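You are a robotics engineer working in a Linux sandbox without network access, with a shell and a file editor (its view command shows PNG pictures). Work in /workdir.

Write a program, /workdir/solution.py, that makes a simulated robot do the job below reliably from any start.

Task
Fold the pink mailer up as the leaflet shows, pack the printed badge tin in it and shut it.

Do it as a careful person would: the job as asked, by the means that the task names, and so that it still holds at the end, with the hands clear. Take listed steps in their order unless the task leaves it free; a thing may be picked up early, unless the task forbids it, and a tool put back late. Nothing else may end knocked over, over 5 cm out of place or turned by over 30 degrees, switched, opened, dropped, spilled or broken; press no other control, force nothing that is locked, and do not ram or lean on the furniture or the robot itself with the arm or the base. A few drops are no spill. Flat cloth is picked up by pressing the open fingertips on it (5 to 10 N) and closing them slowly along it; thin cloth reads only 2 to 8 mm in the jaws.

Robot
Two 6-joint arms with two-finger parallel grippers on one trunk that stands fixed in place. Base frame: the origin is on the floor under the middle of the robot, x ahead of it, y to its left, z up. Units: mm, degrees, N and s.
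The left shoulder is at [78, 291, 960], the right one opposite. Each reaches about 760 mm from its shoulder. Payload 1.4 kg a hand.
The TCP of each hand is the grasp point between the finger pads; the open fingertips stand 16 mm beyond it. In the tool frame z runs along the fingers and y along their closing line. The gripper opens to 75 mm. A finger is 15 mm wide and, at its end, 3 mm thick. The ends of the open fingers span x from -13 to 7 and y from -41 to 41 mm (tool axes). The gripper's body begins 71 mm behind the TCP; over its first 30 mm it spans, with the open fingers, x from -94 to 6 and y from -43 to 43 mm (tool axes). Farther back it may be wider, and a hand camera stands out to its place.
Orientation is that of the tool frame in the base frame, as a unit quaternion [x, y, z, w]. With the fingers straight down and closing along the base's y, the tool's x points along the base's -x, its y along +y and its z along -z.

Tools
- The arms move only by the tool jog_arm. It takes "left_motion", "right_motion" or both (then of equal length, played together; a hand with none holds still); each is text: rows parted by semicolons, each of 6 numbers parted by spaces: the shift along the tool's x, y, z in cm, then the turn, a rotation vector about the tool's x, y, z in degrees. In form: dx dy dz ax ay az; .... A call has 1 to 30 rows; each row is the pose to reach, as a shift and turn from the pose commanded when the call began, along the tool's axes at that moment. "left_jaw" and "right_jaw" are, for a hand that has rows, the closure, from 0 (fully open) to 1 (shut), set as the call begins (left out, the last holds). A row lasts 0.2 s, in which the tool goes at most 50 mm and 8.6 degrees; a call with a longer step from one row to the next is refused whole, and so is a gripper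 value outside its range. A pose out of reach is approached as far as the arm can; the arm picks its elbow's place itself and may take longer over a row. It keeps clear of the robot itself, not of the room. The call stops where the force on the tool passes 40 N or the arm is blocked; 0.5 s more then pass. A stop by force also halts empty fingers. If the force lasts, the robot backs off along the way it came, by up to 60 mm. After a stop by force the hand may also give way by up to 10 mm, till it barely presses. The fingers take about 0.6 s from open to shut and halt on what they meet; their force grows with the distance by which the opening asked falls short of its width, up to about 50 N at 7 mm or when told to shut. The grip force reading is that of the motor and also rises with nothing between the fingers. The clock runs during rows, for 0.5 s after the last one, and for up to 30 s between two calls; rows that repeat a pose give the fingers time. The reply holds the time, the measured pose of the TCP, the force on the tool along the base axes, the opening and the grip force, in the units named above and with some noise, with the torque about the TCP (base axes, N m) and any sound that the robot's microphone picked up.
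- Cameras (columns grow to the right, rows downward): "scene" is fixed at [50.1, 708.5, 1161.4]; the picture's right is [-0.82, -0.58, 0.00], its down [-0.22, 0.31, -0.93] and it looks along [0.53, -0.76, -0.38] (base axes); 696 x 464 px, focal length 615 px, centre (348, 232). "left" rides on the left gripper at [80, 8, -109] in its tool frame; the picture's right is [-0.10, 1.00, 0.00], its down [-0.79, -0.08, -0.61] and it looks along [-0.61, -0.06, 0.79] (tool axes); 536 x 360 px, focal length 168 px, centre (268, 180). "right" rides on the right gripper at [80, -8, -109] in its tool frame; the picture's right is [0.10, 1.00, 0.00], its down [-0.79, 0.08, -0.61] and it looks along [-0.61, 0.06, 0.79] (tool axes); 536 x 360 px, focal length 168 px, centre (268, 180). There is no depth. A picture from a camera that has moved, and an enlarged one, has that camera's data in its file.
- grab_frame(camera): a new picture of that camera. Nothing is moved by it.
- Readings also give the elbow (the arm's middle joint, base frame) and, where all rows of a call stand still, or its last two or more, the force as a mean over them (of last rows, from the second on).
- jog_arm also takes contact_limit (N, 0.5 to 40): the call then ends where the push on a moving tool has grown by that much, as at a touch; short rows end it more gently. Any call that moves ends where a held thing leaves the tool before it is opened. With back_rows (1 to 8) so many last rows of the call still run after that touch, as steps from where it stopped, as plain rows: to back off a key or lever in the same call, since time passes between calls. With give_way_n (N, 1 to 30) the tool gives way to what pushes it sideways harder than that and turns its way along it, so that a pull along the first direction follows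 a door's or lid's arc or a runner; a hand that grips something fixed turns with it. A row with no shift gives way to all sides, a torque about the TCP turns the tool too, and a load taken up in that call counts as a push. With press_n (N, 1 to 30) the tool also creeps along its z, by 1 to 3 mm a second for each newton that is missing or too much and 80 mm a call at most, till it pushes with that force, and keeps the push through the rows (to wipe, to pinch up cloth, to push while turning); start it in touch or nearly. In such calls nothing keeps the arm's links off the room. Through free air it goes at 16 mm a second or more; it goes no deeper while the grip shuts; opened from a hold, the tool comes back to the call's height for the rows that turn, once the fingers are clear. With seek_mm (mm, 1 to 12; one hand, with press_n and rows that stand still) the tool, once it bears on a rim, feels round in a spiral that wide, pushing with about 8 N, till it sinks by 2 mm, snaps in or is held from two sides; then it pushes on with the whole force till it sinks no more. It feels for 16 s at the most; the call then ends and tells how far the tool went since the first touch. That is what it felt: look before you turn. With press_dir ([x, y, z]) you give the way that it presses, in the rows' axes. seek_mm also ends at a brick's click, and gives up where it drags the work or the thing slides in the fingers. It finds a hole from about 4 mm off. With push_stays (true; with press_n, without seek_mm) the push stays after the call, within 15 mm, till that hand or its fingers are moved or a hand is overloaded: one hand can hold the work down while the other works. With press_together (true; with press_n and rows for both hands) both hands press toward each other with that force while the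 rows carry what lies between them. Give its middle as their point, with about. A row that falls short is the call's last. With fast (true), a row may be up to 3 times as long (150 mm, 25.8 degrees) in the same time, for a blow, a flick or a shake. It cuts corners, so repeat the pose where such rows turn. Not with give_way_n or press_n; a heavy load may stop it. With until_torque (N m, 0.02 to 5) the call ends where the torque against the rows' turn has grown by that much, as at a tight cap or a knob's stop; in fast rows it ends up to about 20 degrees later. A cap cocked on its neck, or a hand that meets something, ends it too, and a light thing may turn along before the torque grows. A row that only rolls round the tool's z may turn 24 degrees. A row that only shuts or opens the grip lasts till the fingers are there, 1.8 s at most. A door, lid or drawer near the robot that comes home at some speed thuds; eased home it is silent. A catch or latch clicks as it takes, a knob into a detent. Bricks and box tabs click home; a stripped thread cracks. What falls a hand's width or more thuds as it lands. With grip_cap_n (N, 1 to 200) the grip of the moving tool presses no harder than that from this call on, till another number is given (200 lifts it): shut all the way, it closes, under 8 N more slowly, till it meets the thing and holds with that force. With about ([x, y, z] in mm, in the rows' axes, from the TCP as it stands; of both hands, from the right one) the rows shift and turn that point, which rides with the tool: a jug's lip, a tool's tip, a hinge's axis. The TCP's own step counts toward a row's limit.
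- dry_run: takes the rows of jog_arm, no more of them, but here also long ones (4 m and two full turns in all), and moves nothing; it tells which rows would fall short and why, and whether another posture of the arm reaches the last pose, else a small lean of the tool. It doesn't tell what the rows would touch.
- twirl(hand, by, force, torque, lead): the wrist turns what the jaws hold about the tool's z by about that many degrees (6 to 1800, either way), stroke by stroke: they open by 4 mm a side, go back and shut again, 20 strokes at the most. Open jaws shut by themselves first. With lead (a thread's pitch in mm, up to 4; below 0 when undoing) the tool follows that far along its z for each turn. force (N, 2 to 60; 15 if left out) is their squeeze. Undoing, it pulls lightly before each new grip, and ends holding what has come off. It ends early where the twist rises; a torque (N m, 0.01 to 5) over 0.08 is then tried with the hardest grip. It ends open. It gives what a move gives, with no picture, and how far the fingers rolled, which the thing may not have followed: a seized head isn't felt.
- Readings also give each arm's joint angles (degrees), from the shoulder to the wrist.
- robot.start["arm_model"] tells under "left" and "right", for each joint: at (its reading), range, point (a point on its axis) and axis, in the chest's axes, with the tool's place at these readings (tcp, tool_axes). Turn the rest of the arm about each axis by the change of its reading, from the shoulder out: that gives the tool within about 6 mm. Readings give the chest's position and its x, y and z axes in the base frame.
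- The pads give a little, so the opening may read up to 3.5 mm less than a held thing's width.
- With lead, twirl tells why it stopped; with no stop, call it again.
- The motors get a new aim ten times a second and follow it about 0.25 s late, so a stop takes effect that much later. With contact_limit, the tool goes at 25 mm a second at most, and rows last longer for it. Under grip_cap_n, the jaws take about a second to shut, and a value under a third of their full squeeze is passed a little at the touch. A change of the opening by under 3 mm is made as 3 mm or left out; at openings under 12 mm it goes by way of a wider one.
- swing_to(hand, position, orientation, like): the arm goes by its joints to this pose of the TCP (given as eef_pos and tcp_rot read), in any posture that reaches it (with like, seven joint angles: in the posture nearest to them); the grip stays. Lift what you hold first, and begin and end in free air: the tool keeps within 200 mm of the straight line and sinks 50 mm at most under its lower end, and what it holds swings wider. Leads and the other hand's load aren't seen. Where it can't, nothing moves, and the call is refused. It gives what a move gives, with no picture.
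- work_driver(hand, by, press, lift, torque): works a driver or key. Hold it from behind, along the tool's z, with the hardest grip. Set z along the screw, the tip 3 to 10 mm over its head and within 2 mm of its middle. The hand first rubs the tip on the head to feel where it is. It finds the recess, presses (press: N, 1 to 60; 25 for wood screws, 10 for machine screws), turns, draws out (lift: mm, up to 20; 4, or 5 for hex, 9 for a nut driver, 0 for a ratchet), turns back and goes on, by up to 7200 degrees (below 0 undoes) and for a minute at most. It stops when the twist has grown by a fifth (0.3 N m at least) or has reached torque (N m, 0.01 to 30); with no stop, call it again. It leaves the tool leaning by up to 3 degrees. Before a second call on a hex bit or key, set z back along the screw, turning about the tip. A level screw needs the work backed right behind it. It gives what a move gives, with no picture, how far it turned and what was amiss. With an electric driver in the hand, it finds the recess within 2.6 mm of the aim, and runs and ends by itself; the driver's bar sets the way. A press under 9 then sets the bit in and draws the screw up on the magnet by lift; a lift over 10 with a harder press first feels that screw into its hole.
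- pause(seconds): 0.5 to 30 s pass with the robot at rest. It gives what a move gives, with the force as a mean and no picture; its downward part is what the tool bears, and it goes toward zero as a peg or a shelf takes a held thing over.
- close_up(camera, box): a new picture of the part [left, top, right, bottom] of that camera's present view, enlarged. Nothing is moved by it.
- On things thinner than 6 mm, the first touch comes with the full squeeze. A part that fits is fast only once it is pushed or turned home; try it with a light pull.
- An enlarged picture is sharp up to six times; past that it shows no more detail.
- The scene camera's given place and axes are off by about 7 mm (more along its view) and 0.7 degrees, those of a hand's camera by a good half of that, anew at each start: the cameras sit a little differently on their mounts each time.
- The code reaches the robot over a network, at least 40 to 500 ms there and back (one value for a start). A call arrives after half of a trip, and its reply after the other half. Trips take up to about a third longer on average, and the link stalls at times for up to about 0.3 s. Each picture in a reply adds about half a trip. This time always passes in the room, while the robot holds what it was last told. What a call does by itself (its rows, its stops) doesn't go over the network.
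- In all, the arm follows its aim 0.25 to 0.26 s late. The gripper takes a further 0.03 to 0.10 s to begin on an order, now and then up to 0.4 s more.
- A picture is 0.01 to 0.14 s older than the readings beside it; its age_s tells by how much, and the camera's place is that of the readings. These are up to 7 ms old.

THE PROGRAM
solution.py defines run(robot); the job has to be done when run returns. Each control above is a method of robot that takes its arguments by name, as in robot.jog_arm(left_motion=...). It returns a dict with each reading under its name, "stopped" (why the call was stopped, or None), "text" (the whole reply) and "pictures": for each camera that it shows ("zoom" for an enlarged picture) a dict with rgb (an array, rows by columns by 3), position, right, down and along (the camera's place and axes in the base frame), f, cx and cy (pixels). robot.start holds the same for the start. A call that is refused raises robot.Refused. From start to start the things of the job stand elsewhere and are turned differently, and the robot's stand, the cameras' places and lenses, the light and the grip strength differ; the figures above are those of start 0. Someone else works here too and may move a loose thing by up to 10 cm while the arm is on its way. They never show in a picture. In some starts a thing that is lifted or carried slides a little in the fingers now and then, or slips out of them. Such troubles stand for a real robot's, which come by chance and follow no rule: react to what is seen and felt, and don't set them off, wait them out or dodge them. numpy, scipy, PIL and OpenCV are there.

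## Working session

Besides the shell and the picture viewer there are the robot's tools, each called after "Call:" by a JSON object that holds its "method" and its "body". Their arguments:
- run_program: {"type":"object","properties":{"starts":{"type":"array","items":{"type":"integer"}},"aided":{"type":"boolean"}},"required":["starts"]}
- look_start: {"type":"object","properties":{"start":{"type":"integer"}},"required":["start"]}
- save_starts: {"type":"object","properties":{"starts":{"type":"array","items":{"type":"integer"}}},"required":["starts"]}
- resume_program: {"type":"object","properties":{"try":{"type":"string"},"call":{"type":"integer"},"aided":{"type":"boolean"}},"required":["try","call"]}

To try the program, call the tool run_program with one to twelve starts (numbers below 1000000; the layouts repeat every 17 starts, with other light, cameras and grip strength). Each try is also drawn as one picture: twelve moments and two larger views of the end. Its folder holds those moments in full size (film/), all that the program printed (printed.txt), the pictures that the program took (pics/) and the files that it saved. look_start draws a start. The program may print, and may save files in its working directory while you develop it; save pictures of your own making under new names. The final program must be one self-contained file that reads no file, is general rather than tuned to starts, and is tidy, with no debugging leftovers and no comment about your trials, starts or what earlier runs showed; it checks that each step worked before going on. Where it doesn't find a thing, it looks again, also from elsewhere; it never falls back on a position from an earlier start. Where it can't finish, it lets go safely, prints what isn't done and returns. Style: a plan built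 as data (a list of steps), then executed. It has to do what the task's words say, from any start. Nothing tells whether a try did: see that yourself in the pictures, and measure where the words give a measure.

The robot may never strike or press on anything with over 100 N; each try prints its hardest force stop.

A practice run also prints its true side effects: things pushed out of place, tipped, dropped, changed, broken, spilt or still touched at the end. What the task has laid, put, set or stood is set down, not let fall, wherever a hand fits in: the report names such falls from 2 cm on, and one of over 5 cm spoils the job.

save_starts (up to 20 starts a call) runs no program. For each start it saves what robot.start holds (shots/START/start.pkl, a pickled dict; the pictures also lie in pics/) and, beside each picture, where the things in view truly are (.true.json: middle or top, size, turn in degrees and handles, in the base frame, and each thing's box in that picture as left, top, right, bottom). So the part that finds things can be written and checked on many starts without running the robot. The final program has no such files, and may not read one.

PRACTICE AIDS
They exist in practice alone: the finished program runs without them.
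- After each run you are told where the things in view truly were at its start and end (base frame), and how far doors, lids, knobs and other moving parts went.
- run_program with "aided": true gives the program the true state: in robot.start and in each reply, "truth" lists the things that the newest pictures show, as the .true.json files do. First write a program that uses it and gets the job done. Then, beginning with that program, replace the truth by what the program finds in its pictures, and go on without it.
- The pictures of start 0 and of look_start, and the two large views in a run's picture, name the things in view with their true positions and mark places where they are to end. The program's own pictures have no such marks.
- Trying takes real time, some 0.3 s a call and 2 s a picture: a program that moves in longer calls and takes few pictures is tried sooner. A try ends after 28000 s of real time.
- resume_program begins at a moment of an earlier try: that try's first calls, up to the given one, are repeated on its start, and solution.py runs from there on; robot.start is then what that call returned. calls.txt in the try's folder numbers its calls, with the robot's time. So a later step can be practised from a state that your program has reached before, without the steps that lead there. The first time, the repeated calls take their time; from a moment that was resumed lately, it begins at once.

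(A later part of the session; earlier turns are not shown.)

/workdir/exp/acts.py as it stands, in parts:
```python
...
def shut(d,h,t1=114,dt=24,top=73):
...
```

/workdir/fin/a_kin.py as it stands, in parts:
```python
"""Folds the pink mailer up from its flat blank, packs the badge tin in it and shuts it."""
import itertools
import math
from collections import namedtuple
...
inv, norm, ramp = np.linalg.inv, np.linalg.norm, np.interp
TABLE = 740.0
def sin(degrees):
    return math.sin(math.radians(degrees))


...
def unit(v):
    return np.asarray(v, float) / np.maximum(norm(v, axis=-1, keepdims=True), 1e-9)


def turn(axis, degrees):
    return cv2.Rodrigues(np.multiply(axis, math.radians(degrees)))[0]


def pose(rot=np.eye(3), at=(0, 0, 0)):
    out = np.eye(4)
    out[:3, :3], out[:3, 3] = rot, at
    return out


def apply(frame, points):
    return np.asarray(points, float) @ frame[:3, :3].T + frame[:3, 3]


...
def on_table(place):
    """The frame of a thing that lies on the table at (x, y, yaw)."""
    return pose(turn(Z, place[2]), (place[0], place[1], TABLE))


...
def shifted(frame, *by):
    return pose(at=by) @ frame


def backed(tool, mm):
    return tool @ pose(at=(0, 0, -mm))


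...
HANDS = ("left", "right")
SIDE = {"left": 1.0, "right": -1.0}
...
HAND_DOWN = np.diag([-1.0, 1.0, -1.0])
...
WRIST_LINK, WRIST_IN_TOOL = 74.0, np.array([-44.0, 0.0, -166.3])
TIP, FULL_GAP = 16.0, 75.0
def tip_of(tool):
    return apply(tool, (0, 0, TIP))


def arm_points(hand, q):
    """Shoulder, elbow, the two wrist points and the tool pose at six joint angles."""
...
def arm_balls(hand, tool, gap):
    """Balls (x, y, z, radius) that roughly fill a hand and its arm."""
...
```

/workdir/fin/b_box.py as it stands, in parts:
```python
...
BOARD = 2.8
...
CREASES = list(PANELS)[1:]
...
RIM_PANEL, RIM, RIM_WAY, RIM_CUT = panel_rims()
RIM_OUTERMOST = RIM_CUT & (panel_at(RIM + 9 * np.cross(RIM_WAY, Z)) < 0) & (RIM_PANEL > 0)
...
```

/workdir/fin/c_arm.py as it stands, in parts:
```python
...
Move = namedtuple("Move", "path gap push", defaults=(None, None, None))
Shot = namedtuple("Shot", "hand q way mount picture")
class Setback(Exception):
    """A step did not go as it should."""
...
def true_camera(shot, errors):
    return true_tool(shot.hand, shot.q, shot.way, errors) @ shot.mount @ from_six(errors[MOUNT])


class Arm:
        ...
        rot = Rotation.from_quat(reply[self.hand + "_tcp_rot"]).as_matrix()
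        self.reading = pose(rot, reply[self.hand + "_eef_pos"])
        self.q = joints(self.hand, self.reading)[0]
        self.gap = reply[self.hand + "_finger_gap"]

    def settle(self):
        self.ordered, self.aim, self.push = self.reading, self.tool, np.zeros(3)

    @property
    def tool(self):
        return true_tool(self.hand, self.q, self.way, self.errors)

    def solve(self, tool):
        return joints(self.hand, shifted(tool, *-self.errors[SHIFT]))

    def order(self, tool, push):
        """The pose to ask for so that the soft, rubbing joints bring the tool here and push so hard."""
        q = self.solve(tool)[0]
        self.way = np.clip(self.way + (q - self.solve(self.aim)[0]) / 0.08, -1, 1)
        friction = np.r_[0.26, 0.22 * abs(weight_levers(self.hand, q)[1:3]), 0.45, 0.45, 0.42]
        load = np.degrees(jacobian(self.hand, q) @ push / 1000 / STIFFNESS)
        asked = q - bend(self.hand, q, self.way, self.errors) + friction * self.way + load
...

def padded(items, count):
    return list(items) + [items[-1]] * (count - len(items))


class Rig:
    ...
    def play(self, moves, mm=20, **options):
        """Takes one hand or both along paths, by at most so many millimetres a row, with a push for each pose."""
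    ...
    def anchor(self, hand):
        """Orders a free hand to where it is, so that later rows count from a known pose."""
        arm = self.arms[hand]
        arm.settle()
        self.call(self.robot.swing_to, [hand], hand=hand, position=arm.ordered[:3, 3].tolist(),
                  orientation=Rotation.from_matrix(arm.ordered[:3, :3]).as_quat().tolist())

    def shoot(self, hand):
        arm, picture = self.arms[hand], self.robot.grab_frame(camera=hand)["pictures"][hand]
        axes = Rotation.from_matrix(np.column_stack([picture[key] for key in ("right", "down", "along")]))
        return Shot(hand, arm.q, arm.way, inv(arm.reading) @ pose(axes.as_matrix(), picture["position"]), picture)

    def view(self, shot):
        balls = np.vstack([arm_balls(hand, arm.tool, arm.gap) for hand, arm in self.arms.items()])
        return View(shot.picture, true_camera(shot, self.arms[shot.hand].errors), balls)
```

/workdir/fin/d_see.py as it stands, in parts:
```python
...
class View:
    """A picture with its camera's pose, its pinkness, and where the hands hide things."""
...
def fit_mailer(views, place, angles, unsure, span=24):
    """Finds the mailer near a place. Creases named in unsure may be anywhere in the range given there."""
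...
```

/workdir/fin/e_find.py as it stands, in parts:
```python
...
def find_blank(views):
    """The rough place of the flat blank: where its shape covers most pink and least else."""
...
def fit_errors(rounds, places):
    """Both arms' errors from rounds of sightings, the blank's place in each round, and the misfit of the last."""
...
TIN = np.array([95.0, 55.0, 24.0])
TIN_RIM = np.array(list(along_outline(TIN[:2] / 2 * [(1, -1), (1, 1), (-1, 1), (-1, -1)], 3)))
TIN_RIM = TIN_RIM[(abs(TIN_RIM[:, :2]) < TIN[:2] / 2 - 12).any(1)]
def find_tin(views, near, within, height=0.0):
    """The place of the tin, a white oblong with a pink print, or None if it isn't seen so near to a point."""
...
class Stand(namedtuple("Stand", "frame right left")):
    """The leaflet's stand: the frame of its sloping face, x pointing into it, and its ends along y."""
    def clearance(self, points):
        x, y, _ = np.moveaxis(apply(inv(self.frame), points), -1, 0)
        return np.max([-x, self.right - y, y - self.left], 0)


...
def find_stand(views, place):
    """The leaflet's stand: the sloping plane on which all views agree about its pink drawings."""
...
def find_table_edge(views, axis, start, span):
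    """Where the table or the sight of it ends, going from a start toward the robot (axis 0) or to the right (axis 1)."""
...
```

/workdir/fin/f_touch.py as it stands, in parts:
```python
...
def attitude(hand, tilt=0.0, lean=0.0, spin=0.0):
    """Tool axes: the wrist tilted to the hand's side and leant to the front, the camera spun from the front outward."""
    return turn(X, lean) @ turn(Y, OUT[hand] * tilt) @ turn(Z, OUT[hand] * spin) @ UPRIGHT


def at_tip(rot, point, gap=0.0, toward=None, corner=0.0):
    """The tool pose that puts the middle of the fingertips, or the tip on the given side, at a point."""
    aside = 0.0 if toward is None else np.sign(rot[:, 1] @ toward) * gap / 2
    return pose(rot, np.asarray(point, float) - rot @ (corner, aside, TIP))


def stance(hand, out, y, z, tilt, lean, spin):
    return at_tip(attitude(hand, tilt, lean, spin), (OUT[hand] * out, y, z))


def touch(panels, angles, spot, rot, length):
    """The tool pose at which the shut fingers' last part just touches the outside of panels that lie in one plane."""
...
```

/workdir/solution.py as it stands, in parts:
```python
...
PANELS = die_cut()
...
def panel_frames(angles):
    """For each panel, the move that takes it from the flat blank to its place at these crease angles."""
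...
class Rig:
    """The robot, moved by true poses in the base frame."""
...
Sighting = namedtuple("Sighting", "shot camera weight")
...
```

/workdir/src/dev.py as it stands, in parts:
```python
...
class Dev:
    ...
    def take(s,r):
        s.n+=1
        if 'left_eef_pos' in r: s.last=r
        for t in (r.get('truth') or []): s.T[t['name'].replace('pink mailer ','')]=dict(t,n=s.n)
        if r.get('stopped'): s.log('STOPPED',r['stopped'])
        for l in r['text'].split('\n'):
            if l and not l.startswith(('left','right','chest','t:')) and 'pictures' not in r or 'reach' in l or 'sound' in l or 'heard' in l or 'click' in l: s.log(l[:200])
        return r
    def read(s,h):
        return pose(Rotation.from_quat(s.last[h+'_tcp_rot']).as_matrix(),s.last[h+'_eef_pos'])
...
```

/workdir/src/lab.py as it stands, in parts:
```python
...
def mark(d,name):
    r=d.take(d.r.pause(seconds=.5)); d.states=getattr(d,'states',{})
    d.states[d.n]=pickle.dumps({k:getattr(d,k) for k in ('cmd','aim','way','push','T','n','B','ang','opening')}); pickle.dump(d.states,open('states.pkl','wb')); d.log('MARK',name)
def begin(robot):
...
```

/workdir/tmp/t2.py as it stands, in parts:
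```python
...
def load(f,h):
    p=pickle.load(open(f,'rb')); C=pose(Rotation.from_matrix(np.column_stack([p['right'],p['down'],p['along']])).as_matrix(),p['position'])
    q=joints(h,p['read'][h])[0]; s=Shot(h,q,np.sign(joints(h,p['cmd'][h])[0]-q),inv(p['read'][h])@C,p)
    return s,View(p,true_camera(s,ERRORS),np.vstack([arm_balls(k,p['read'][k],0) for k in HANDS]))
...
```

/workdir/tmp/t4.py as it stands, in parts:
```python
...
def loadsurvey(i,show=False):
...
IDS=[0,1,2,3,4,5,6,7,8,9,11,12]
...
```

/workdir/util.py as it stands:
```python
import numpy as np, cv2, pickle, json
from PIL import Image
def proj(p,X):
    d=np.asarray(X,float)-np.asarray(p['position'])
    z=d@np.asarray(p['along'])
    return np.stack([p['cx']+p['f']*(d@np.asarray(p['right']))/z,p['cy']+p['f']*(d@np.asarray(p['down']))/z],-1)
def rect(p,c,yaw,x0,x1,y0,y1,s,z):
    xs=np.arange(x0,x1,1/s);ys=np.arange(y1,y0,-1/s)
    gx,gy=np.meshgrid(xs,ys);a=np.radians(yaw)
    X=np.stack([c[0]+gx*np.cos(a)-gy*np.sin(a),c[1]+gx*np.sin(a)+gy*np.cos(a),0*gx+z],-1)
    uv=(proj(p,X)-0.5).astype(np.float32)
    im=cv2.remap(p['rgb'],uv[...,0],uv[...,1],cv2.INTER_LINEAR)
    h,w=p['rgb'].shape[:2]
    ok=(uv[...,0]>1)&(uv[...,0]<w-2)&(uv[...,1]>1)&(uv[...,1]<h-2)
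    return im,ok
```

```bash
cd /workdir && cat tmp/t4.py tmp/t5.py fake.py; ls runs | tail -20; ls runs/048_start1; cat shots/0/pics/*scene*.true.json | head -c 2500
```

```text
import glob,pickle,time,sys,json
from PIL import Image
exec(''.join(open(f).read() for f in sorted(glob.glob('fin/[a-f]_*.py'))))
np.set_printoptions(precision=2,suppress=True,linewidth=220)
def loadsurvey(i,show=False):
    D=[(Shot(*s),b,e) for s,b,e in pickle.load(open(f'runs/048_start{i}/survey.pkl','rb'))]
    V=[View(s.picture,true_camera(s,ERRORS),b) for s,b,e in D]; p=pickle.load(open(f'shots/{i}/start.pkl','rb'))['pictures']['scene']; SV=View(p,pose(np.column_stack([p['right'],p['down'],p['along']]),p['position']),D[0][1]); pl=find_blank(V+[SV]); show and print(find_blank([SV]),pl,end=' ')
    S=[sight_blank(s,v,pl) for (s,b,e),v in zip(D,V)]; bad=[k for k,s in enumerate(S) if not s]
    E,P,m=fit_errors([[s for s in S if s]],[pl])
    T={t['name']:t for c in ('scene','left','right') for t in json.load(open(f'shots/{i}/pics/000_{c}.true.json'))['things']}
    if show:
        t=T['pink mailer']; print(i,bad,P[0]-[*t['centre'][:2],t['yaw']],round(m,2),'track',np.sqrt((np.array([e for s,b,e in D])**2).mean(0)))
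        for h in HANDS: print('   ',E[h][:6],E[h][7:11],E[h][12:15].round(1),E[h][15:18].round(1),E[h][18:])
    for (s,b,e),v in zip(D,V): v.camera=true_camera(s,E[s.hand])
    return V,P[0],T
IDS=[0,1,2,3,4,5,6,7,8,9,11,12]
if __name__=='__main__':
    ims=[]
    for i in IDS:
        V,P,T=loadsurvey(i,True); A=[]
        for v in V:
            c,sh=from_above(v,v.rgb,GROUND,0); A.append(np.where(sh[...,None]>.05,c,np.nan))
        im=np.nan_to_num(np.nanmedian(A,0)).astype(np.uint8)[::-1,::-1].copy(); im=cv2.resize(im,None,fx=1.5,fy=1.5)
        for x in range(100,900,100):
            for y in range(-500,701,100): cv2.circle(im,(int((718-y)*1.5/4),int((898-x)*1.5/4)),2 if y==0 else 1,(255,0,0) if x==500 else (0,0,255),-1)
        cv2.putText(im,str(i),(5,20),0,.7,(255,255,0),2); ims.append(im)
    Image.fromarray(np.vstack([np.hstack(ims[k:k+4]) for k in (0,4,8)])).save('tmp/m0.png')
exec(open('tmp/t4.py').read().split("if __name__")[0])
ims=[]
for i in IDS:
    V,P,T=loadsurvey(i); t=time.time(); m=T['pink mailer']; G=on_table(P)@inv(on_table([*m['centre'][:2],m['yaw']]))
    tt=T['printed badge tin']; tr=np.r_[apply(G,tt['centre'])[:2],tt['yaw']]
    def er(p):
        if p is None: return '-'
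        e=p-tr; e[2]=(e[2]+90)%180-90; return '(%.0f,%.0f,%.0f)'%tuple(e)
    tin=find_tin(V,(420,0),450); S=find_stand(V,P); ex=find_table_edge(V,0,P[0]-30,(-200,400)); ey=find_table_edge(V,1,tin[1]-55,(ex+20,700))
    print(i,er(tin),S[0,3].round(),np.degrees([math.atan2(S[1,0],S[0,0]),math.asin(-S[2,0])]).round(),ex,ey,f'{time.time()-t:.1f}s',*[er(find_tin([v],tr[:2]+20,140)) for v in V[1::2]])
    A=[]
    for v in V:
        c,sh=from_above(v,v.rgb,GROUND,0); A.append(np.where(sh[...,None]>.05,c,np.nan))
    im=np.nan_to_num(np.nanmedian(A,0)).astype(np.uint8); g=np.insert(GROUND,2,TABLE,axis=-1); dash=(GROUND.sum(-1)//16)%2==0
    im[dash&((abs(apply(inv(S),g)[...,0])<2)|(abs(g[...,0]-ex)<2.1)|(abs(g[...,1]-ey)<2.1))]=(255,255,0); ims.append(im[::-1,::-1])
Image.fromarray(np.vstack([np.hstack(ims[k:k+4]) for k in (0,4,8)])).save('tmp/m0.png')
import sys
exec(''.join(open(f'src/{n}.py').read() for n in 'kin box geo dev shape'.split())+open('exp/acts.py').read())
NF=len(FING)*2
def nm(i): return ('tip' if FING[i%len(FING),2]>5 else 'fing') if i<NF else 'rail' if i<NF+42 else 'mot' if i<NF+46 else 'cam' if i<NF+55 else 'arm'
def card_gap(S,ang):
    out={}
    for k,F in panel_frames(ang).items():
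        p=apply(inv(F),S[:,:3]); o=PANELS[k][3]; a=o[:,None];e=np.roll(o,-1,0)[:,None]-a
        t=np.clip(((p[:,:2]-a)*e).sum(-1)/(e*e).sum(-1),0,1); d2=np.linalg.norm(p[:,:2]-a-t[...,None]*e,axis=-1).min(0)*~inside(o,p)
        d=np.hypot(d2,p[:,2]-1.4)-1.4-S[:,3]; out[k]=d
    return out
class Fake:
    def __init__(s,B,ang={}):
        s.B=B;s.ang=dict(ang);s.opening={'left':75,'right':75}
        s.aim={h:pose(HAND_DOWN,[330,SIDE[h]*330,900]) for h in SIDE}; s.last={}
    def here(s,h): return inv(s.B)@s.aim[h]
    def log(s,*a): print(*a)
    def tip(s,*a,**k): pass
    def look(s,name,*a,**k):
        s.ang.update(EXPECT.get(name,{}))
    def m(s,h,path=None,gap=None,f=None,mm=20,states=None,**kw):
        if gap is not None: s.opening[h]=gap
        if path is None: path=[s.here(h)]
        if isinstance(path,np.ndarray): path=[path]
        Ts=[];St=[]
        for i,p in enumerate(path):
            T=s.B@p; k=1 if states else int(max(np.divide(globals()['gap'](s.aim[h],T),(8,6))))+1
            Ts+=[between(s.aim[h],T,(j+1)/k) for j in range(k)]; St+=[states[i] if states else s.ang]*k; s.aim[h]=T
        w={};hit={}
        def lo(k,v,x=''):
            if k not in w or v<w[k][0]: w[k]=(v,x)
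        for i,(T,a) in enumerate(zip(Ts,St)):
            q,m=joints(h,T); lo('jm',m,'q%d'%np.minimum(q-JOINT_RANGE[:,0],JOINT_RANGE[:,1]-q).argmin()); S=hand_spheres(h,T,s.opening[h])
            lo('hub',apply(T,WRIST_IN_TOOL)[0]);lo('cam',apply(T,(88,0,-120))[0])
            up=S[:,2]-S[:,3]-740; up[[j for j in range(NF) if FING[j%len(FING),2]>-15]]=99; lo('tab',up.min(),nm(up.argmin()))
            o=OTHER[h];A={h:T,o:s.aim[o]};g=arms_gap(A['left'],s.opening['left'],A['right'],s.opening['right']);lo('arms',g[0],nm(g[1][0])+'/'+nm(g[1][1]))
            S[:,:3]=apply(inv(s.B),S[:,:3])
            if states:
                S2=hand_spheres(o,s.aim[o],s.opening[o]); S2[:,:3]=apply(inv(s.B),S2[:,:3])
                for k,dd in card_gap(S2,a).items():
                    for j in np.where(dd<5)[0]:
                        if k in ('front','floor') and j<NF: continue
                        key='OTHER '+k+':'+nm(j); v=hit.setdefault(key,[99,i,i]); v[0]=min(v[0],dd[j]); v[2]=i
            for k,dd in card_gap(S,a).items():
                for j in np.where(dd<5)[0]:
                    key=k+':'+nm(j); v=hit.setdefault(key,[99,i,i]); v[0]=min(v[0],dd[j]); v[2]=i
        lim={'jm':12,'hub':275,'cam':200,'tab':10,'arms':30}
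        if any(v<lim[k] for k,(v,x) in w.items()) or any(v[0]<SHOW and (not k.endswith(':tip') or (not states and f is None and mm>12)) for k,v in hit.items()): print(sys._getframe(1).f_code.co_name,sys._getframe(1).f_lineno-L0,h[0],len(Ts),' '.join(f'{k}={v:.0f}{x}' for k,(v,x) in w.items() if v<lim[k]),'|',' '.join(f'{k}={v[0]:.0f}@{v[1]}-{v[2]}' for k,v in hit.items() if not k.endswith(':tip') or (not states and f is None and mm>12)))
L0=''.join(open(f'src/{n}.py').read() for n in 'kin box geo dev shape'.split()).count('\n')
EXPECT={};SHOW=5
def mark(d,n): pass
def place(x,y=0,yaw=-90): return pose(turn(Z,yaw),[x,y,740])
if __name__=='__main__': exec(sys.argv[1])
040_start10
041_start10
042_start10
043_start10
044_start10
045_start10
046_start10
047_start10
048_start0
048_start1
048_start11
048_start12
048_start2
048_start3
048_start4
048_start5
048_start6
048_start7
048_start8
048_start9
calls.txt
film
film.png
pics
printed.txt
solution.py
survey.pkl
{"time_s": 0.0, "things": [{"name": "pink mailer", "centre": [453.0, 84.0, 741.0], "size": [186.0, 113.0, 3.0], "yaw": -43.0, "tilt": 0, "foot_top_z": [740.0, 743.0], "box": [323, 276, 437, 351]}, {"name": "printed badge tin", "centre": [498.0, -179.0, 752.0], "size": [95.0, 55.0, 24.0], "yaw": 51.0, "tilt": 0, "foot_top_z": [740.0, 764.0], "box": [407, 222, 466, 250]}, {"name": "pink mailer inside", "top": [455.0, 87.0, 743.0], "size": [142.0, 86.0], "yaw": -43.0}, {"name": "pink mailer left front ear", "centre": [313.0, 102.0, 741.0], "handles": [[301.0, 118.0, 741.0]], "moves": "turns", "axis": [0.68, 0.73, 0.0], "pivot": [330.0, 84.0, 741.0], "now": -0.0, "shut_open": [90.0, 0.0], "box": [438, 333, 481, 361]}, {"name": "pink mailer left wall top", "centre": [343.0, 186.0, 741.0], "moves": "turns", "axis": [0.68, 0.73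, 0.0], "pivot": [345.0, 183.0, 741.0], "now": 0.0, "shut_open": [90.0, 0.0], "box": [361, 362, 451, 378]}, {"name": "pink mailer left inner wall", "centre": [321.0, 206.0, 741.0], "handles": [[308.0, 218.0, 741.0]], "moves": "turns", "axis": [0.68, 0.73, 0.0], "pivot": [340.0, 188.0, 741.0], "now": 0.0, "shut_open": [90.0, 0.0], "box": [362, 366, 465, 407]}, {"name": "pink mailer left outer wall", "centre": [365.0, 166.0, 741.0], "moves": "turns", "axis": [0.68, 0.73, 0.0], "pivot": [384.0, 147.0, 741.0], "now": -0.0, "shut_open": [90.0, 0.0], "box": [349, 339, 453, 376]}, {"name": "pink mailer left back ear", "centre": [424.0, 222.0, 741.0], "handles": [[407.0, 232.0, 741.0]], "moves": "turns", "axis": [0.68, 0.73, 0.0], "pivot": [444.0, 207.0, 741.0], "now": 0.0, "shut_open": [90.0, 0.0], "box": [307, 348, 354, 378]}, {"name": "pink mailer front wall", "centre": [396.0, 23.0, 741.0], "moves": "turns", "axis": [-0.73, 0.68, 0.0], "pivot": [414.0, 43.0, 741.0], "now": 0.0, "shut_open": [90.0, 0.0], "box": [397, 273, 475, 339]}, {"name": "pink mailer back wall", "centre": [509.0, 145.0, 741.0], "moves": "turns", "axis": [0.73, -0.68, 0.0], "pivot": [491.0, 125.0, 741.0], "now": -0.0, "shut_open": [90.0, 0.0], "box": [288, 284, 348, 355]}, {"name": "pink mailer left lid wing", "centre": [491.0, 274.0, 741.0], "handles": [[487.0, 295.0, 741.0]], "moves": "turns", "axis": [0.68, 0.73, 0.0], "pivot": [503.0, 259.0, 741.0], "now": 0.0, "shut_open": [90.0, 0.0], "box": [219, 350, 302, 382]}, {"name": "pink mailer lid", "centre": [564.0, 205.0, 741.0], "moves": "turns", "axis": [0.73, -0.68, 0.0], "pivot": [527.0, 164.0, 741.0], "now": -0.0, "shut
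```

View /workdir/tmp/m0.png

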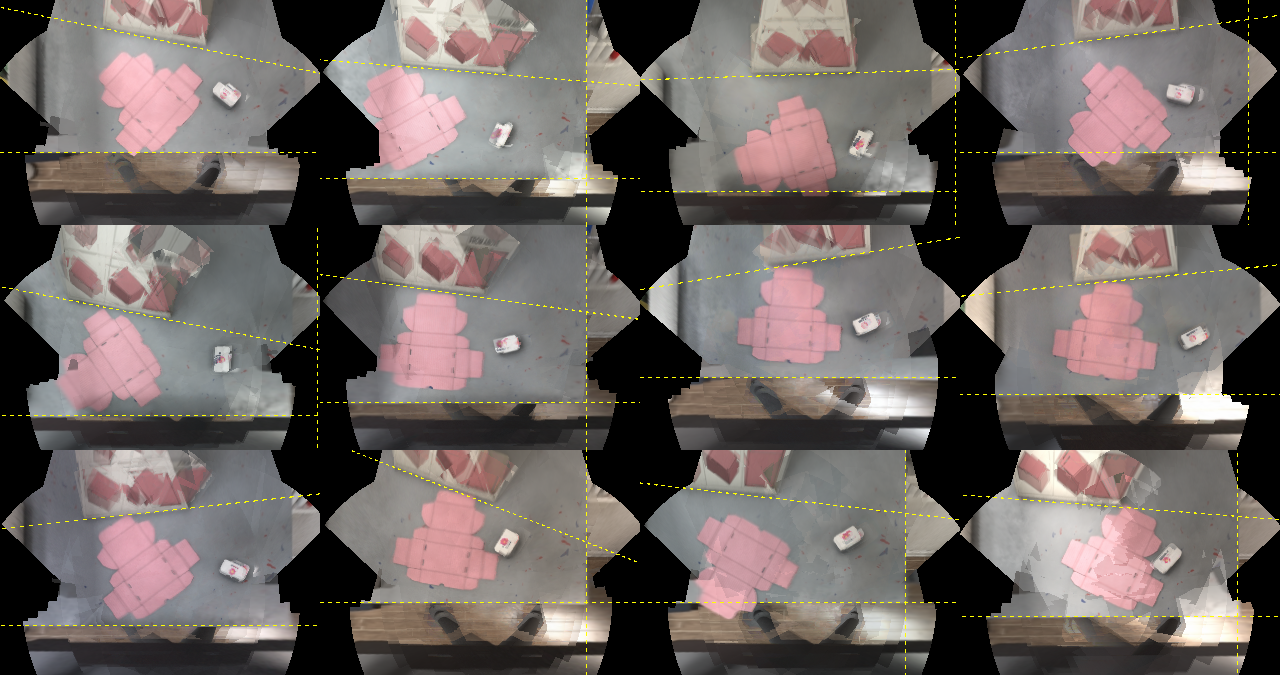

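```bash
cd /workdir && cat > fin/g_job.py <<'EOF'
# ---------------------------------------------------------------- the robot at work

NO_PUSH = np.zeros(3)
# Stances from which a hand's camera sees the mailer: out to its side, y, z, tilt, lean, spin.
LOOKOUTS = [(190, 10, 140, 20, 15, 20), (220, 20, 170, 0, 25, 40), (200, -20, 190, 15, 5, 70)]


class Job(Rig):
    """The robot with what it knows of the table, the tin and the mailer; it moves in the mailer's frame."""

    def __init__(self, robot):
        super().__init__(robot)
        self.place, self.angles = None, dict.fromkeys(CREASES, 0.0)
        self.tin = self.stand = self.front_edge = self.right_edge = None
        self.rounds, self.round_places, self.holds, self.attempt = [], [], {}, 0

    @property
    def frame(self):
        return on_table(self.place)

    def here(self, hand):
        return inv(self.frame) @ self.arms[hand].aim

    def move(self, hand, *path, gap=None, push=None, mm=20, **options):
        push = None if push is None else np.asarray(push) @ self.frame[:3, :3].T
        self.play({hand: Move([self.frame @ tool for tool in path] or None, gap, push)}, mm, **options)

    def route(self, hand, goal):
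        """A straight way for the fingertips to a pose in the base frame, along which the joints turn evenly."""
        arm = self.arms[hand]
        turns = np.linspace(arm.solve(arm.aim)[0], arm.solve(goal)[0], 5)[1:-1]
        tips = np.linspace(tip_of(arm.aim), tip_of(goal), 5)[1:-1]
        return [at_tip(arm_points(hand, q)[-1][:3, :3], tip) for q, tip in zip(turns, tips)] + [goal, goal]

    def travel(self, hand, tool, gap):
        self.play({hand: Move(self.route(hand, self.frame @ tool), gap)}, 40)

    def ease(self, hand, tool):
        """How far a pose in the base frame is from the joints' limits, the robot's trunk and the stand."""
        hub, camera, heel, tip = points = apply(tool, [WRIST_IN_TOOL, (88, 0, -120), (-85, 0, -80), (0, 0, TIP)])
        trunk = min(hub[0] - ramp(abs(hub[1]), (120, 200), (255, 205)), camera[0] - 185, tip[0] - 195)
        return min(self.arms[hand].solve(tool)[1], trunk / 2, self.stand.clearance(points).min() / 2 - 20)

    def views(self, hands, number):
        """Pictures from the hands' lookouts."""
        bench = on_table((np.clip(self.place[0], 350, 440), np.clip(self.place[1], -80, 130), -90))
        self.play({hand: Move(self.route(hand, bench @ stance(hand, *LOOKOUTS[number])), 0) for hand in hands}, 40)
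        return [self.view(self.shoot(hand)) for hand in hands]

    def look(self, unsure=None):
        """Finds the mailer's place and creases anew with the free hands; where it isn't seen, from elsewhere too."""
        views = []
        for number, span in enumerate((24, 48, 120)):
            views += self.views([hand for hand in HANDS if hand not in self.holds], number)
            place, angles, share = fit_mailer(views, self.place, self.angles, unsure or {}, span)
            if share > 0.78 - 0.05 * number:
                self.place, self.angles = place, angles
                return
        raise Setback("the mailer is not to be seen as expected")

    def lift(self, hand, height, gap=None):
        aim = self.arms[hand].aim
        self.play({hand: Move([aim, shifted(aim, 0, 0, max(0, TABLE + height - tip_of(aim)[2]))], gap, NO_PUSH)}, 12)

    def press(self, hand, tool, gap, force, over):
        """Comes down from a height and presses the fingertips on the card."""
        self.travel(hand, shifted(tool, 0, 0, over), gap)
        self.move(hand, shifted(tool, 0, 0, 3), mm=12)
        self.move(hand, push=-force * Z)

    def let_go(self):
        """Frees both hands from whatever they touch."""
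        self.holds = {}
        for hand, arm in self.arms.items():
            for act in (lambda: self.play({hand: Move(push=NO_PUSH)}),
                        lambda: self.play({hand: Move(gap=min(arm.gap + 18, FULL_GAP))}, grip_cap_n=200),
                        lambda: self.play({hand: Move([backed(arm.aim, 40 * (tip_of(arm.aim)[2] < TABLE + 135))])}, 12),
                        lambda: self.lift(hand, 80), lambda: self.anchor(hand)):
                with contextlib.suppress(Setback, self.robot.Refused):
                    act()


EOF
cat > fin/h_lay.py <<'EOF'
# ---------------------------------------------------------------- looking round and laying the work out

BENCHES = [(370, 70, -90), (370, 200, -90), (400, -60, -90), (420, 110, -90)]
SURVEY = [(200, -20, 200, 0, 5, 60), (150, -20, 180, 25, 20, 90), (130, 10, 150, 30, -10, 20),
          (150, 10, 150, 5, 25, 0), (170, -30, 120, 35, -8, 100), (210, 0, 120, -10, 12, 80)]
PIVOT = np.array([0, 47.0, 0])
# Where open fingertips can drag the flat blank, being on one small panel: x, y and the jaws' gap.
DRAG_SPOTS = [(s * x, y, gap) for s in (-1, 1) for x, y, gap in ((120, 0, 70), (116, 82, 26), (104, 172, 40))]


def calibrate(job, bench):
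    """Sights the flat blank from many sides, which tells the errors of both arms; gives the views."""
    shots, views = [], []
    for hand in HANDS:
        job.anchor(hand)
    for values in SURVEY:
        job.play({hand: Move(job.route(hand, on_table(bench) @ stance(hand, *values)), 0) for hand in HANDS}, 40)
        shots += [job.shoot(hand) for hand in HANDS]
        views += [job.view(shot) for shot in shots[-2:]]
    place = find_blank(views + [job.scene_view()])
    sightings = [seen for seen in map(sight_blank, shots, views, itertools.repeat(place)) if seen]
    if min(sum(seen.shot.hand == hand for seen in sightings) for hand in HANDS) < 3:
        raise Setback("the flat mailer's outline is not clear")
    errors, places, misfit = fit_errors(job.rounds + [sightings], job.round_places + [place])
    if misfit > 2:
        raise Setback("the views of the mailer disagree")
    job.rounds, job.round_places, job.place = job.rounds + [sightings], places, places[-1]
    job.angles = dict.fromkeys(CREASES, 0.0)
    for hand, arm in job.arms.items():
        arm.errors = errors[hand]
        arm.aim = arm.tool
    for shot, view in zip(shots, views):
        view.camera = true_camera(shot, errors[shot.hand])
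    return views


def survey(job):
    views = calibrate(job, BENCHES[job.attempt % len(BENCHES)])
    job.stand, job.tin = find_stand(views, job.place), find_tin(views, (420, 0), 450)
    if job.tin is None:
        raise Setback("the tin is not to be seen")
    job.front_edge = find_table_edge(views, 0, job.place[0] - 30, (-200, 400))
    job.right_edge = find_table_edge(views, 1, job.tin[1] - 55, (job.front_edge + 20, 700))


def recalibrate(job):
    calibrate(job, (370, np.clip(job.place[1], 0, 80), -90))


def off_stand(job, place, margin):
    """A place of the flat blank, drawn toward the robot as far as the stand demands."""
    room = -apply(inv(job.stand.frame) @ on_table(place), RIM)[:, 0].max()
    return np.asarray(place, float) - X * max(0, margin - room) / job.stand.frame[0, 0]


def flat_site(job):
    """Where the back wall is raised. Close to the trunk the blank is turned, to leave room for the holding hand."""
    wanted = max(345, job.front_edge + 78)
    site = off_stand(job, (wanted, 50, -90), 8)
    return off_stand(job, (wanted, ramp(site[0], (250, 320), (90, 50)), ramp(site[0], (250, 320), (-74, -90))), 8)


def box_site(job):
    return np.array([max(395, job.front_edge + 115), 20, -90])


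def drag_course(job, goal):
    """Places of the flat blank from where it lies to a goal, clear of the stand."""
    ends = [np.r_[apply(on_table(place), PIVOT)[:2], place[2]] for place in (job.place, goal)]
    course = np.linspace(*ends, int(norm((ends[1] - ends[0]) / (15, 15, 5))) + 4)
    return [job.place] + [off_stand(job, place - turn(Z, place[2]) @ PIVOT, 8) for place in course[1:]]


def drag(job, hand, tool, gap, course, force=8):
    """Presses the fingertips on the card and takes it along over the table through these places."""
    job.press(hand, tool, gap, force, 45)
    path = [inv(job.frame) @ on_table(place) @ job.here(hand) for place in course]
    ways = unit(np.diff([tip_of(tool) for tool in path], axis=0))
    job.move(hand, *path[1:], push=force * (0.35 * ways - Z), mm=12)
    job.move(hand, push=-force * Z)
    job.lift(hand, 60)
    job.place = course[-1]


def best_drag(job, course):
    """The easiest hold on the blank for a course: its ease, hand, tool pose and gap."""
    frames = [on_table(course[round(k)]) for k in np.linspace(0, len(course) - 1, 4)]
    options = []
    for hand, (x, y, gap), half, tilt in itertools.product(HANDS, DRAG_SPOTS, (0, 180), (0, 25)):
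        tool = at_tip(turn(Z, half) @ attitude(hand, tilt, 0, 90), (x, y, BOARD))
        tips = np.array([tip_of(frame @ tool) for frame in frames])
        room = min(tips[:, 0].min() - job.front_edge - 50, (SIDE[hand] * (tips[:, 1] - job.bench[1, 3])).min() + 50)
        options.append((min(room / 2, *(job.ease(hand, frame @ tool) for frame in frames)), hand, tool, gap))
    return max(options, key=lambda option: min(option[0], 15) + option[3] / 20 + option[0] / 100)


def lay_out(job):
    course = drag_course(job, flat_site(job))
    for count in range(min(len(course), 20), 2, -2):
        ease, *hold = best_drag(job, course[:count])
        if ease > 4:
            drag(job, *hold, course[:count])
            job.look()
            return
    raise Setback("the mailer is out of reach")


def near(place, site):
    return (abs(place - site) < (12, 22, 5)).all()


def laid_out(job):
    return near(job.place, flat_site(job))


# ---------------------------------------------------------------- the tin

def tin_room(job):
    """Gives, for a place of the tin, how far it is from all that the mailer and the hands will pass over."""
    lane = np.mgrid[0:251:10, -120:71:10, 0:1].reshape(3, -1).T
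    busy = np.vstack([apply(on_table(place), RIM[RIM_OUTERMOST]) for place in drag_course(job, flat_site(job))]
                     + [apply(on_table(box_site(job)), lane)])
    return lambda tin: (abs(apply(inv(on_table(tin)), busy)[:, :2]) - TIN[:2] / 2).max(1).min()


def tin_clear(job):
    return tin_room(job)(job.tin) > 10


def tin_grip(job, *places):
    """The easiest grip on the tin, in its own frame, for taking it between places, with its ease."""
    grips = [at_tip(turn(Z, half) @ attitude("right", tilt, lean, 90), (0, 0, 9))
             for half, tilt, lean in itertools.product((0, 180), (-10, 5, 20, 35), (0, -12, 12))]
    eases = [min(job.ease("right", shifted(on_table(place) @ grip, 0, 0, z)) for place in places for z in (0, 60))
             for grip in grips]
    return max(zip(eases, grips), key=lambda option: min(option[0], 10) + option[0] / 50 - 30 * abs(option[1][2, 1]))


def seek_tin(job):
    views = []
    for y in (0, -120, 120):
        point = (np.clip(job.tin[0] - 60, 340, 430), np.clip(job.tin[1] + y, -380, -150), TABLE + 150)
        job.play({"right": Move(job.route("right", at_tip(turn(Z, y / 4) @ HAND_DOWN, point)), FULL_GAP)}, 40)
        views.append(job.view(job.shoot("right")))
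        tin = find_tin(views, job.tin[:2], 140 * len(views))
        if tin is not None:
            job.tin = tin
            return
    raise Setback("the tin is not to be seen")


def take_tin(job, goals):
    """Grips the tin so that it can be set down at one of the goals; gives the tool's pose there."""
    for _ in range(4):
        (ease, grip), goal = max(((tin_grip(job, job.tin, goal), goal) for goal in goals), key=lambda o: min(o[0][0], 10))
        if ease < 1:
            raise Setback("the tin is out of reach")
        tool = inv(job.frame) @ on_table(job.tin) @ grip
        job.travel("right", shifted(tool, 0, 0, 60), FULL_GAP)
        seen = find_tin([job.view(job.shoot("right"))], job.tin[:2], 130)
        if seen is None:
            seek_tin(job)
            continue
        off, job.tin = seen - job.tin, seen
        if norm(off[:2]) < 5 and abs(sin(off[2])) < 0.09:
            job.move("right", tool, mm=12)
            job.move("right", gap=TIN[1] - 5)
            check_tin_held(job)
            return inv(job.frame) @ on_table(goal) @ grip
    raise Setback("the tin doesn't stay where it is seen")


def check_tin_held(job):
    if not -3 < job.arms["right"].gap - TIN[1] < 4:
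        raise Setback("the tin is not in the fingers")


def carry_tin(job, *path):
    """Takes the gripped tin along a path and sets it down at its end."""
    for tool in path:
        job.move("right", tool, mm=10 if tool is path[-1] else 20)
        check_tin_held(job)
    job.move("right", push=-2 * Z)
    job.move("right", gap=TIN[1] + 12, push=NO_PUSH)
    job.lift("right", 80)


def park_tin(job):
    room = tin_room(job)

    def merit(place):
        corners = apply(on_table(place), TIN_RIM[:, :3])
        return min(room(place), job.stand.clearance(corners).min() - 15, corners[:, 1].min() - job.right_edge,
                   corners[:, 0].min() - job.front_edge, 35) - norm(np.subtract(place[:2], (490, -240))) / 20

    x, y, _ = max(itertools.product(range(330, 551, 15), range(-380, -179, 15), [90]), key=merit)
    goal = take_tin(job, [(x, y, 90), (x, y, -90)])
    job.tin = np.array([x, y, 90.0])
    carry_tin(job, shifted(job.here("right"), 0, 0, 16), shifted(goal, 0, 0, 16), goal)
    seek_tin(job)


EOF
python3 - <<'EOF'
import re
p='/workdir/fin/a_kin.py'; s=open(p).read(); s=s.replace("import itertools\n","import contextlib\nimport itertools\n"); open(p,'w').write(s)
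p='/workdir/fin/c_arm.py'; s=open(p).read()
old=s[s.index("    def shoot(self, hand):"):]
new='''    def shoot(self, hand):
        arm, picture = self.arms[hand], self.robot.grab_frame(camera=hand)["pictures"][hand]
        return Shot(hand, arm.q, arm.way, inv(arm.reading) @ camera_of(picture), picture)

    def balls(self):
        return np.vstack([arm_balls(hand, arm.tool, arm.gap) for hand, arm in self.arms.items()])

    def view(self, shot):
        return View(shot.picture, true_camera(shot, self.arms[shot.hand].errors), self.balls())

    def scene_view(self):
        picture = self.robot.grab_frame(camera="scene")["pictures"]["scene"]
        return View(picture, camera_of(picture), self.balls())


'''
s=s.replace(old,new).replace('''def padded(items''','''def camera_of(picture):
    axes = Rotation.from_matrix(np.column_stack([picture[key] for key in ("right", "down", "along")]))
    return pose(axes.as_matrix(), picture["position"])


def padded(items''')
open(p,'w').write(s)
p='/workdir/fin/g_job.py'; s=open(p).read()
s=s.replace('''        bench = on_table((np.clip(self.place[0], 350, 440), np.clip(self.place[1], -80, 130), -90))
        self.play({hand: Move(self.route(hand, bench @ stance(hand, *LOOKOUTS[number])), 0) for hand in hands}, 40)
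''','''        self.play({hand: Move(self.route(hand, self.bench @ stance(hand, *LOOKOUTS[number])), 0) for hand in hands}, 40)
''').replace('''    def here(self, hand):''','''    @property
    def bench(self):
        """A frame at the mailer that is square to the robot and within reach of both hands."""
        return on_table((np.clip(self.place[0], 350, 440), np.clip(self.place[1], -80, 130), -90))

    def here(self, hand):''')
open(p,'w').write(s)
EOF
cat > fin/z_plan.py <<'EOF'
# ---------------------------------------------------------------- the plan

# A step's goal is a test, or the ranges in which creases have to rest; a step without one checks itself.
Step = namedtuple("Step", "name act arguments goal tries", defaults=((), None, 4))
PLAN = [
    Step("find the mailer, the tin and the leaflet", survey),
    Step("set the tin aside", park_tin, (), tin_clear),
    Step("lay the blank square before the robot", lay_out, (), laid_out, 9),
    Step("sight the blank where it lies now", recalibrate),
]


def reached(job, goal):
    if callable(goal):
        return goal(job)
    return all(low <= job.angles[crease] <= high for crease, (low, high) in goal.items())


def carry_out(job, step):
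    """Works at a step until its goal is seen to be reached."""
    trouble = "it doesn't stay as it should"
    for job.attempt in range(step.tries):
        if step.goal and reached(job, step.goal):
            return
        try:
            step.act(job, *step.arguments)
            if not step.goal or reached(job, step.goal):
                return
        except (Setback, job.robot.Refused) as setback:
            trouble = setback
            job.let_go()
            if job.front_edge is not None:
                job.look()
    raise Setback(trouble)


def run(robot):
    job = Job(robot)
    for number, step in enumerate(PLAN):
        try:
            carry_out(job, step)
        except (Setback, robot.Refused) as setback:
            job.let_go()
            print(f"Stopped: {setback}. Not done: " + "; ".join(left.name for left in PLAN[number:]) + ".")
            return
    print("The mailer is folded, packed and shut.")
EOF
cat runs/048_start1/calls.txt | head -8; grep -n "def \|^class" util.py | head
```

```text
1 0.8 s swing_to
2 1.5 s swing_to
3 4.3 s jog_arm
4 4.5 s grab_frame
5 4.6 s grab_frame
6 6.8 s jog_arm
7 6.9 s grab_frame
8 7.0 s grab_frame
3:def proj(p,X):
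7:def rect(p,c,yaw,x0,x1,y0,y1,s,z):
```

```bash
cd /workdir && mkdir -p dev && cat > dev/wrap.py <<'EOF'

# ===== dev wrapper
import pickle,sys,time,traceback
from PIL import Image
np.set_printoptions(precision=0,suppress=True,linewidth=200)
class Proxy:
    def __init__(s,r):
        s.r=r; s.start=r.start; s.Refused=r.Refused; s.n=0; s.T={}; s.f=open('log.txt','w'); s.t=0; s.scene=r.start.get('pictures',{}).get('scene'); s.note(r.start); s.step=-1
    def log(s,*a): print(f'[{s.n}]',*a,file=s.f,flush=True)
    def note(s,r):
        for t in (r.get('truth') or []): s.T[t['name'].replace('pink mailer ','').replace(' wall top',' top').replace(' wall','').replace('lid wing','wing').replace(' flap','')]=dict(t,n=s.n)
        s.t=r.get('t',s.t)
        if 'left_eef_pos' in r: s.last=r
        for l in r['text'].split('\n'):
            if l.startswith('heard'): s.log(l)
    def __getattr__(s,k):
        def f(**a):
            try: r=getattr(s.r,k)(**a)
            except s.Refused as e: s.n+=1; s.log('REFUSED',k,e); raise
            s.n+=1; s.note(r); return r
        return f
def short(k): return ''.join(w[0] for w in k.split()) if ' ' in k else k
def truth_of(P,since):
    ang={k:v['now'] for k,v in P.T.items() if 'now' in v and v['n']>since and k in PANELS}; m=P.T.get('pink mailer')
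    if not m or m['n']<=since: return None,ang
    fr=panel_frames(ang); A=[(0,0,0)];Q=[m['centre']]
    for k in ang:
        if PANELS[k].parent=='floor': A.append(PANELS[k].crease);Q.append(P.T[k]['pivot'])
    return least_squares(lambda x:np.r_[(apply(on_table(x),A)-Q)[:,:2].ravel(),x[2]-m['yaw']],[*m['centre'][:2],m['yaw']]).x,ang
def state(job,since,tag):
    P=job.robot; pl,ang=truth_of(P,since); m=P.T.get('pink mailer',{}); old=getattr(P,'old',{}); P.old=dict(job.angles)
    P.log(tag,job.place,'' if pl is None else 'err %s'%(job.place-pl),f"TILT {m['tilt']}" if m.get('tilt') else '',' '.join(f"{short(k)}={v:.0f}"+(f"({ang[k]:.0f})" if k in ang and abs(ang[k]-v)>2.5 else '') for k,v in job.angles.items() if abs(v-old.get(k,0))>2.5 or abs(ang.get(k,v)-v)>4))
def snap(job,name):
    P=job.robot; p=P.scene; d=np.r_[job.place[:2],790]-p['position']; z=d@p['along']; w=min(210*p['f']/z,347)
    u=np.clip(p['cx']+p['f']*(d@p['right'])/z,w,696-w); v=np.clip(p['cy']+p['f']*(d@p['down'])/z,w*2/3,464-w*2/3); n=P.n
    ims=[cv2.resize(P.close_up(camera='scene',box=[int(x) for x in (u-w,v-w*2/3,u+w,v+w*2/3)])['pictures']['zoom']['rgb'],(536,360))]+[P.grab_frame(camera=h)['pictures'][h]['rgb'] for h in name[1:]]
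    Image.fromarray(np.hstack(ims)).save(f's{n:03d}_{name[0]}.png'); pl,ang=truth_of(P,n); old=getattr(P,'olds',{}); P.olds={**old,**ang}
    P.log('   snap',pl,P.T.get('pink mailer',{}).get('tilt') or '',' '.join(f'{short(k)}={v:.0f}' for k,v in ang.items() if abs(v-old.get(k,0))>1.5))
_fit,_look,_play,_init,_fe,_ft=fit_mailer,Job.look,Rig.play,Setback.__init__,fit_errors,find_tin
_vi=View.__init__
def vi(s,p,c,b): _vi(s,p,c,b); s.raw=({k:p[k] for k in ('rgb','f','cx','cy')},b)
View.__init__=vi
def fit_mailer(views,place,angles,unsure,*a,**k):
    r=_fit(views,place,angles,unsure,*a,**k); PX.shares.append(round(r[2],2))
    pickle.dump(([(v.raw[0],v.camera,v.raw[1]) for v in views],place,angles,unsure,a,truth_of(PX,PX.n-len(views)-2)),open(f'look{PX.n:03d}.pkl','wb')); return r
def fit_errors(*a):
    r=_fe(*a); PX.log('calib',[len(x) for x in a[0]],'misfit %.2f'%r[2]); return r
def find_tin(views,*a,**k):
    r=_ft(views,*a,**k); t=PX.T.get('printed badge tin'); PX.log('tin',r,t and (t['centre'],t['yaw']))
    if len(views)<5: pickle.dump(([(v.raw[0],v.camera,v.raw[1]) for v in views],a,k,t),open(f'tin{PX.n:03d}.pkl','wb'))
    return r
def look(job,*a,**k):
    n=PX.n; PX.shares=[]
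    try: _look(job,*a,**k)
    finally: state(job,n,f'  look{PX.shares}'.replace('np.float64',''))
def play(job,moves,*a,**k):
    fr=sys._getframe(1)
    while fr.f_code.co_name in ('move','travel','lift','sweep','<lambda>'): fr=fr.f_back
    PX.where=f'{fr.f_code.co_name}+{fr.f_lineno-fr.f_code.co_firstlineno}'
    try: _play(job,moves,*a,**k)
    finally:
        if job.place is not None:
            for h in moves:
                arm=job.arms[h]; B=inv(job.frame); c=tip_of(B@arm.aim); e=tip_of(B@arm.tool)-c
                if PX.step in TRACE or norm(e)>9: PX.log('   ',PX.where,h[0],'aim',c,'err',e,'push',B[:3,:3]@arm.push,'gap',arm.gap)
    if PX.step in SNAP and fr.f_code.co_name not in ('views','calibrate','press','let_go'): snap(job,(PX.where,list(moves)[0]))
def init(s,*a): _init(s,*a); PX.log('SETBACK',getattr(PX,'where',''),str(a[0])[:230])
Job.look,Rig.play,Setback.__init__=look,play,init
def run(robot):
    global PX
    PX=Proxy(robot); PX.shares=[]; job=Job(PX); first=0; states={}
    if RESUME:
        d,first,PX.n,PX.scene,PX.T=pickle.loads(RESUME)
        for h in HANDS: job.arms[h].__dict__.update(d['arms'][h])
        d.pop('arms'); d['stand']=Stand(*d['stand']); d['rounds']=[[Sighting(Shot(*s),c,w) for s,c,w in r] for r in d['rounds']]; job.__dict__.update(d)
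    try:
        for i,step in list(enumerate(PLAN))[first:LAST+1]:
            PX.step=i; PX.log(f'STEP {i} {step.name} t={PX.t:.0f}')
            try: carry_out(job,step)
            except (Setback,robot.Refused) as e: PX.log('GAVE UP',e); print('GAVE UP',i,step.name,e); job.let_go(); return
            if i==0: PX.log('edges',job.front_edge,job.right_edge,'stand',job.stand.frame[0,3].round(),job.stand[1:],'site',flat_site(job))
            if step.act in (survey,recalibrate): state(job,PX.n-8,'  at')
            PX.pause(seconds=.5); d={k:v for k,v in job.__dict__.items() if k!='robot'}; d['arms']={h:a.__dict__ for h,a in job.arms.items()}; d['stand']=tuple(job.stand); d['rounds']=[[(tuple(s._replace(picture=None)),c,w) for s,c,w in r] for r in job.rounds]
            states[PX.n]=pickle.dumps((d,i+1,PX.n,{k:v for k,v in PX.scene.items() if k!='rgb'},PX.T)); pickle.dump(states,open('states.pkl','wb'))
        PX.log(f'END t={PX.t:.0f}')
    except Exception: PX.log(traceback.format_exc()); print('CRASH')
EOF
cat > dev/mk.py <<'EOF'
#!/usr/bin/env python3
"""mk.py [last=N] [snap=a,b] [trace=a,b] [res=RUN:CALL] [extra=file] | final"""
import sys,glob,pickle,py_compile,os
os.chdir('/workdir'); A=dict((a.split('=')+[''])[:2] for a in sys.argv[1:])
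s=''.join(open(f).read() for f in sorted(glob.glob('fin/[a-z]_*.py')))
if 'final' not in A:
    res=None
    if 'res' in A: r,c=A['res'].split(':'); res=pickle.load(open(glob.glob(f'runs/{r}/states.pkl')[0],'rb'))[int(c)]
    s+=f"\nLAST={A.get('last',99)}\nSNAP=[{A.get('snap','')}]\nTRACE=SNAP+[{A.get('trace','')}]\nRESUME={res!r}\n"+open('dev/wrap.py').read()+(open(A['extra']).read() if 'extra' in A else '')
open('solution.py','w').write(s); py_compile.compile('solution.py',doraise=True)
EOF
cat > dev/log.sh <<'EOF'
#!/bin/bash
# log.sh [grep pattern] [run]
N=${2:-$(ls /workdir/runs | tail -1 | cut -d_ -f1)}
for R in $(ls -dv /workdir/runs/${N}_*); do echo "== $(basename $R)"; grep -E "${1:-.}" $R/log.txt | sed -E 's/\. / /g; s/\.\]/]/g; s/ +/ /g; s/\[ /[/g' | cut -c1-${W:-200}; done
EOF
chmod +x dev/mk.py dev/log.sh
cat > dev/layouts.py <<'EOF'
exec(open('tmp/t4.py').read().split("if __name__")[0])
L={}
for i in IDS:
    V,P,T=loadsurvey(i); tin=find_tin(V,(420,0),450); S=find_stand(V,P); ex=find_table_edge(V,0,P[0]-30,(-200,400)); ey=find_table_edge(V,1,tin[1]-55,(ex+20,700))
    L[i]=(P,tin,tuple(S),ex,ey); print(i,P.round(),tin.round(),S.frame[0,3].round(),S[1:],ex.round(),ey.round())
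pickle.dump(L,open('dev/layouts.pkl','wb'))
EOF
python3 dev/layouts.py
```

```text
0 [457.  81. -43.] [ 502. -181.   51.] 721.0 (np.int64(-126), np.int64(334)) 289.0 -413.0
1 [370. 334. -60.] [356. -15. -26.] 601.0 (np.int64(-54), np.int64(406)) 184.0 -349.0
2 [303.  64.  16.] [ 322. -163.  -21.] 602.0 (np.int64(-174), np.int64(286)) 132.0 -419.0
3 [468.  53.  45.] [ 504. -158.   76.] 762.0 (np.int64(-190), np.int64(278)) 288.0 -390.0
4 [366. 228.  35.] [ 357. -169.   -4.] 510.0 (np.int64(10), np.int64(470)) 135.0 -425.0
5 [353. 270. -94.] [411. -37. -76.] 599.0 (np.int64(34), np.int64(502)) 188.0 -347.0
6 [458. 121. -94.] [ 486. -181.  -65.] 757.0 (np.int64(-238), np.int64(230)) 290.0 -428.0
7 [399. 138. -98.] [ 435. -211.  -63.] 684.0 (np.int64(-182), np.int64(278)) 222.0 -386.0
8 [381. 111. -54.] [ 408. -211.   65.] 661.0 (np.int64(-62), np.int64(406)) 195.0 -413.0
9 [ 461.  214. -100.] [509. -40. -32.] 665.0 (np.int64(2), np.int64(470)) 287.0 -347.0
11 [484. 285.  61.] [ 526. -116.  -58.] 684.0 (np.int64(146), np.int64(622)) 289.0 -345.0
12 [ 405.  109. -116.] [ 446. -114.  -42.] 663.0 (np.int64(42), np.int64(494)) 234.0 -394.0
```

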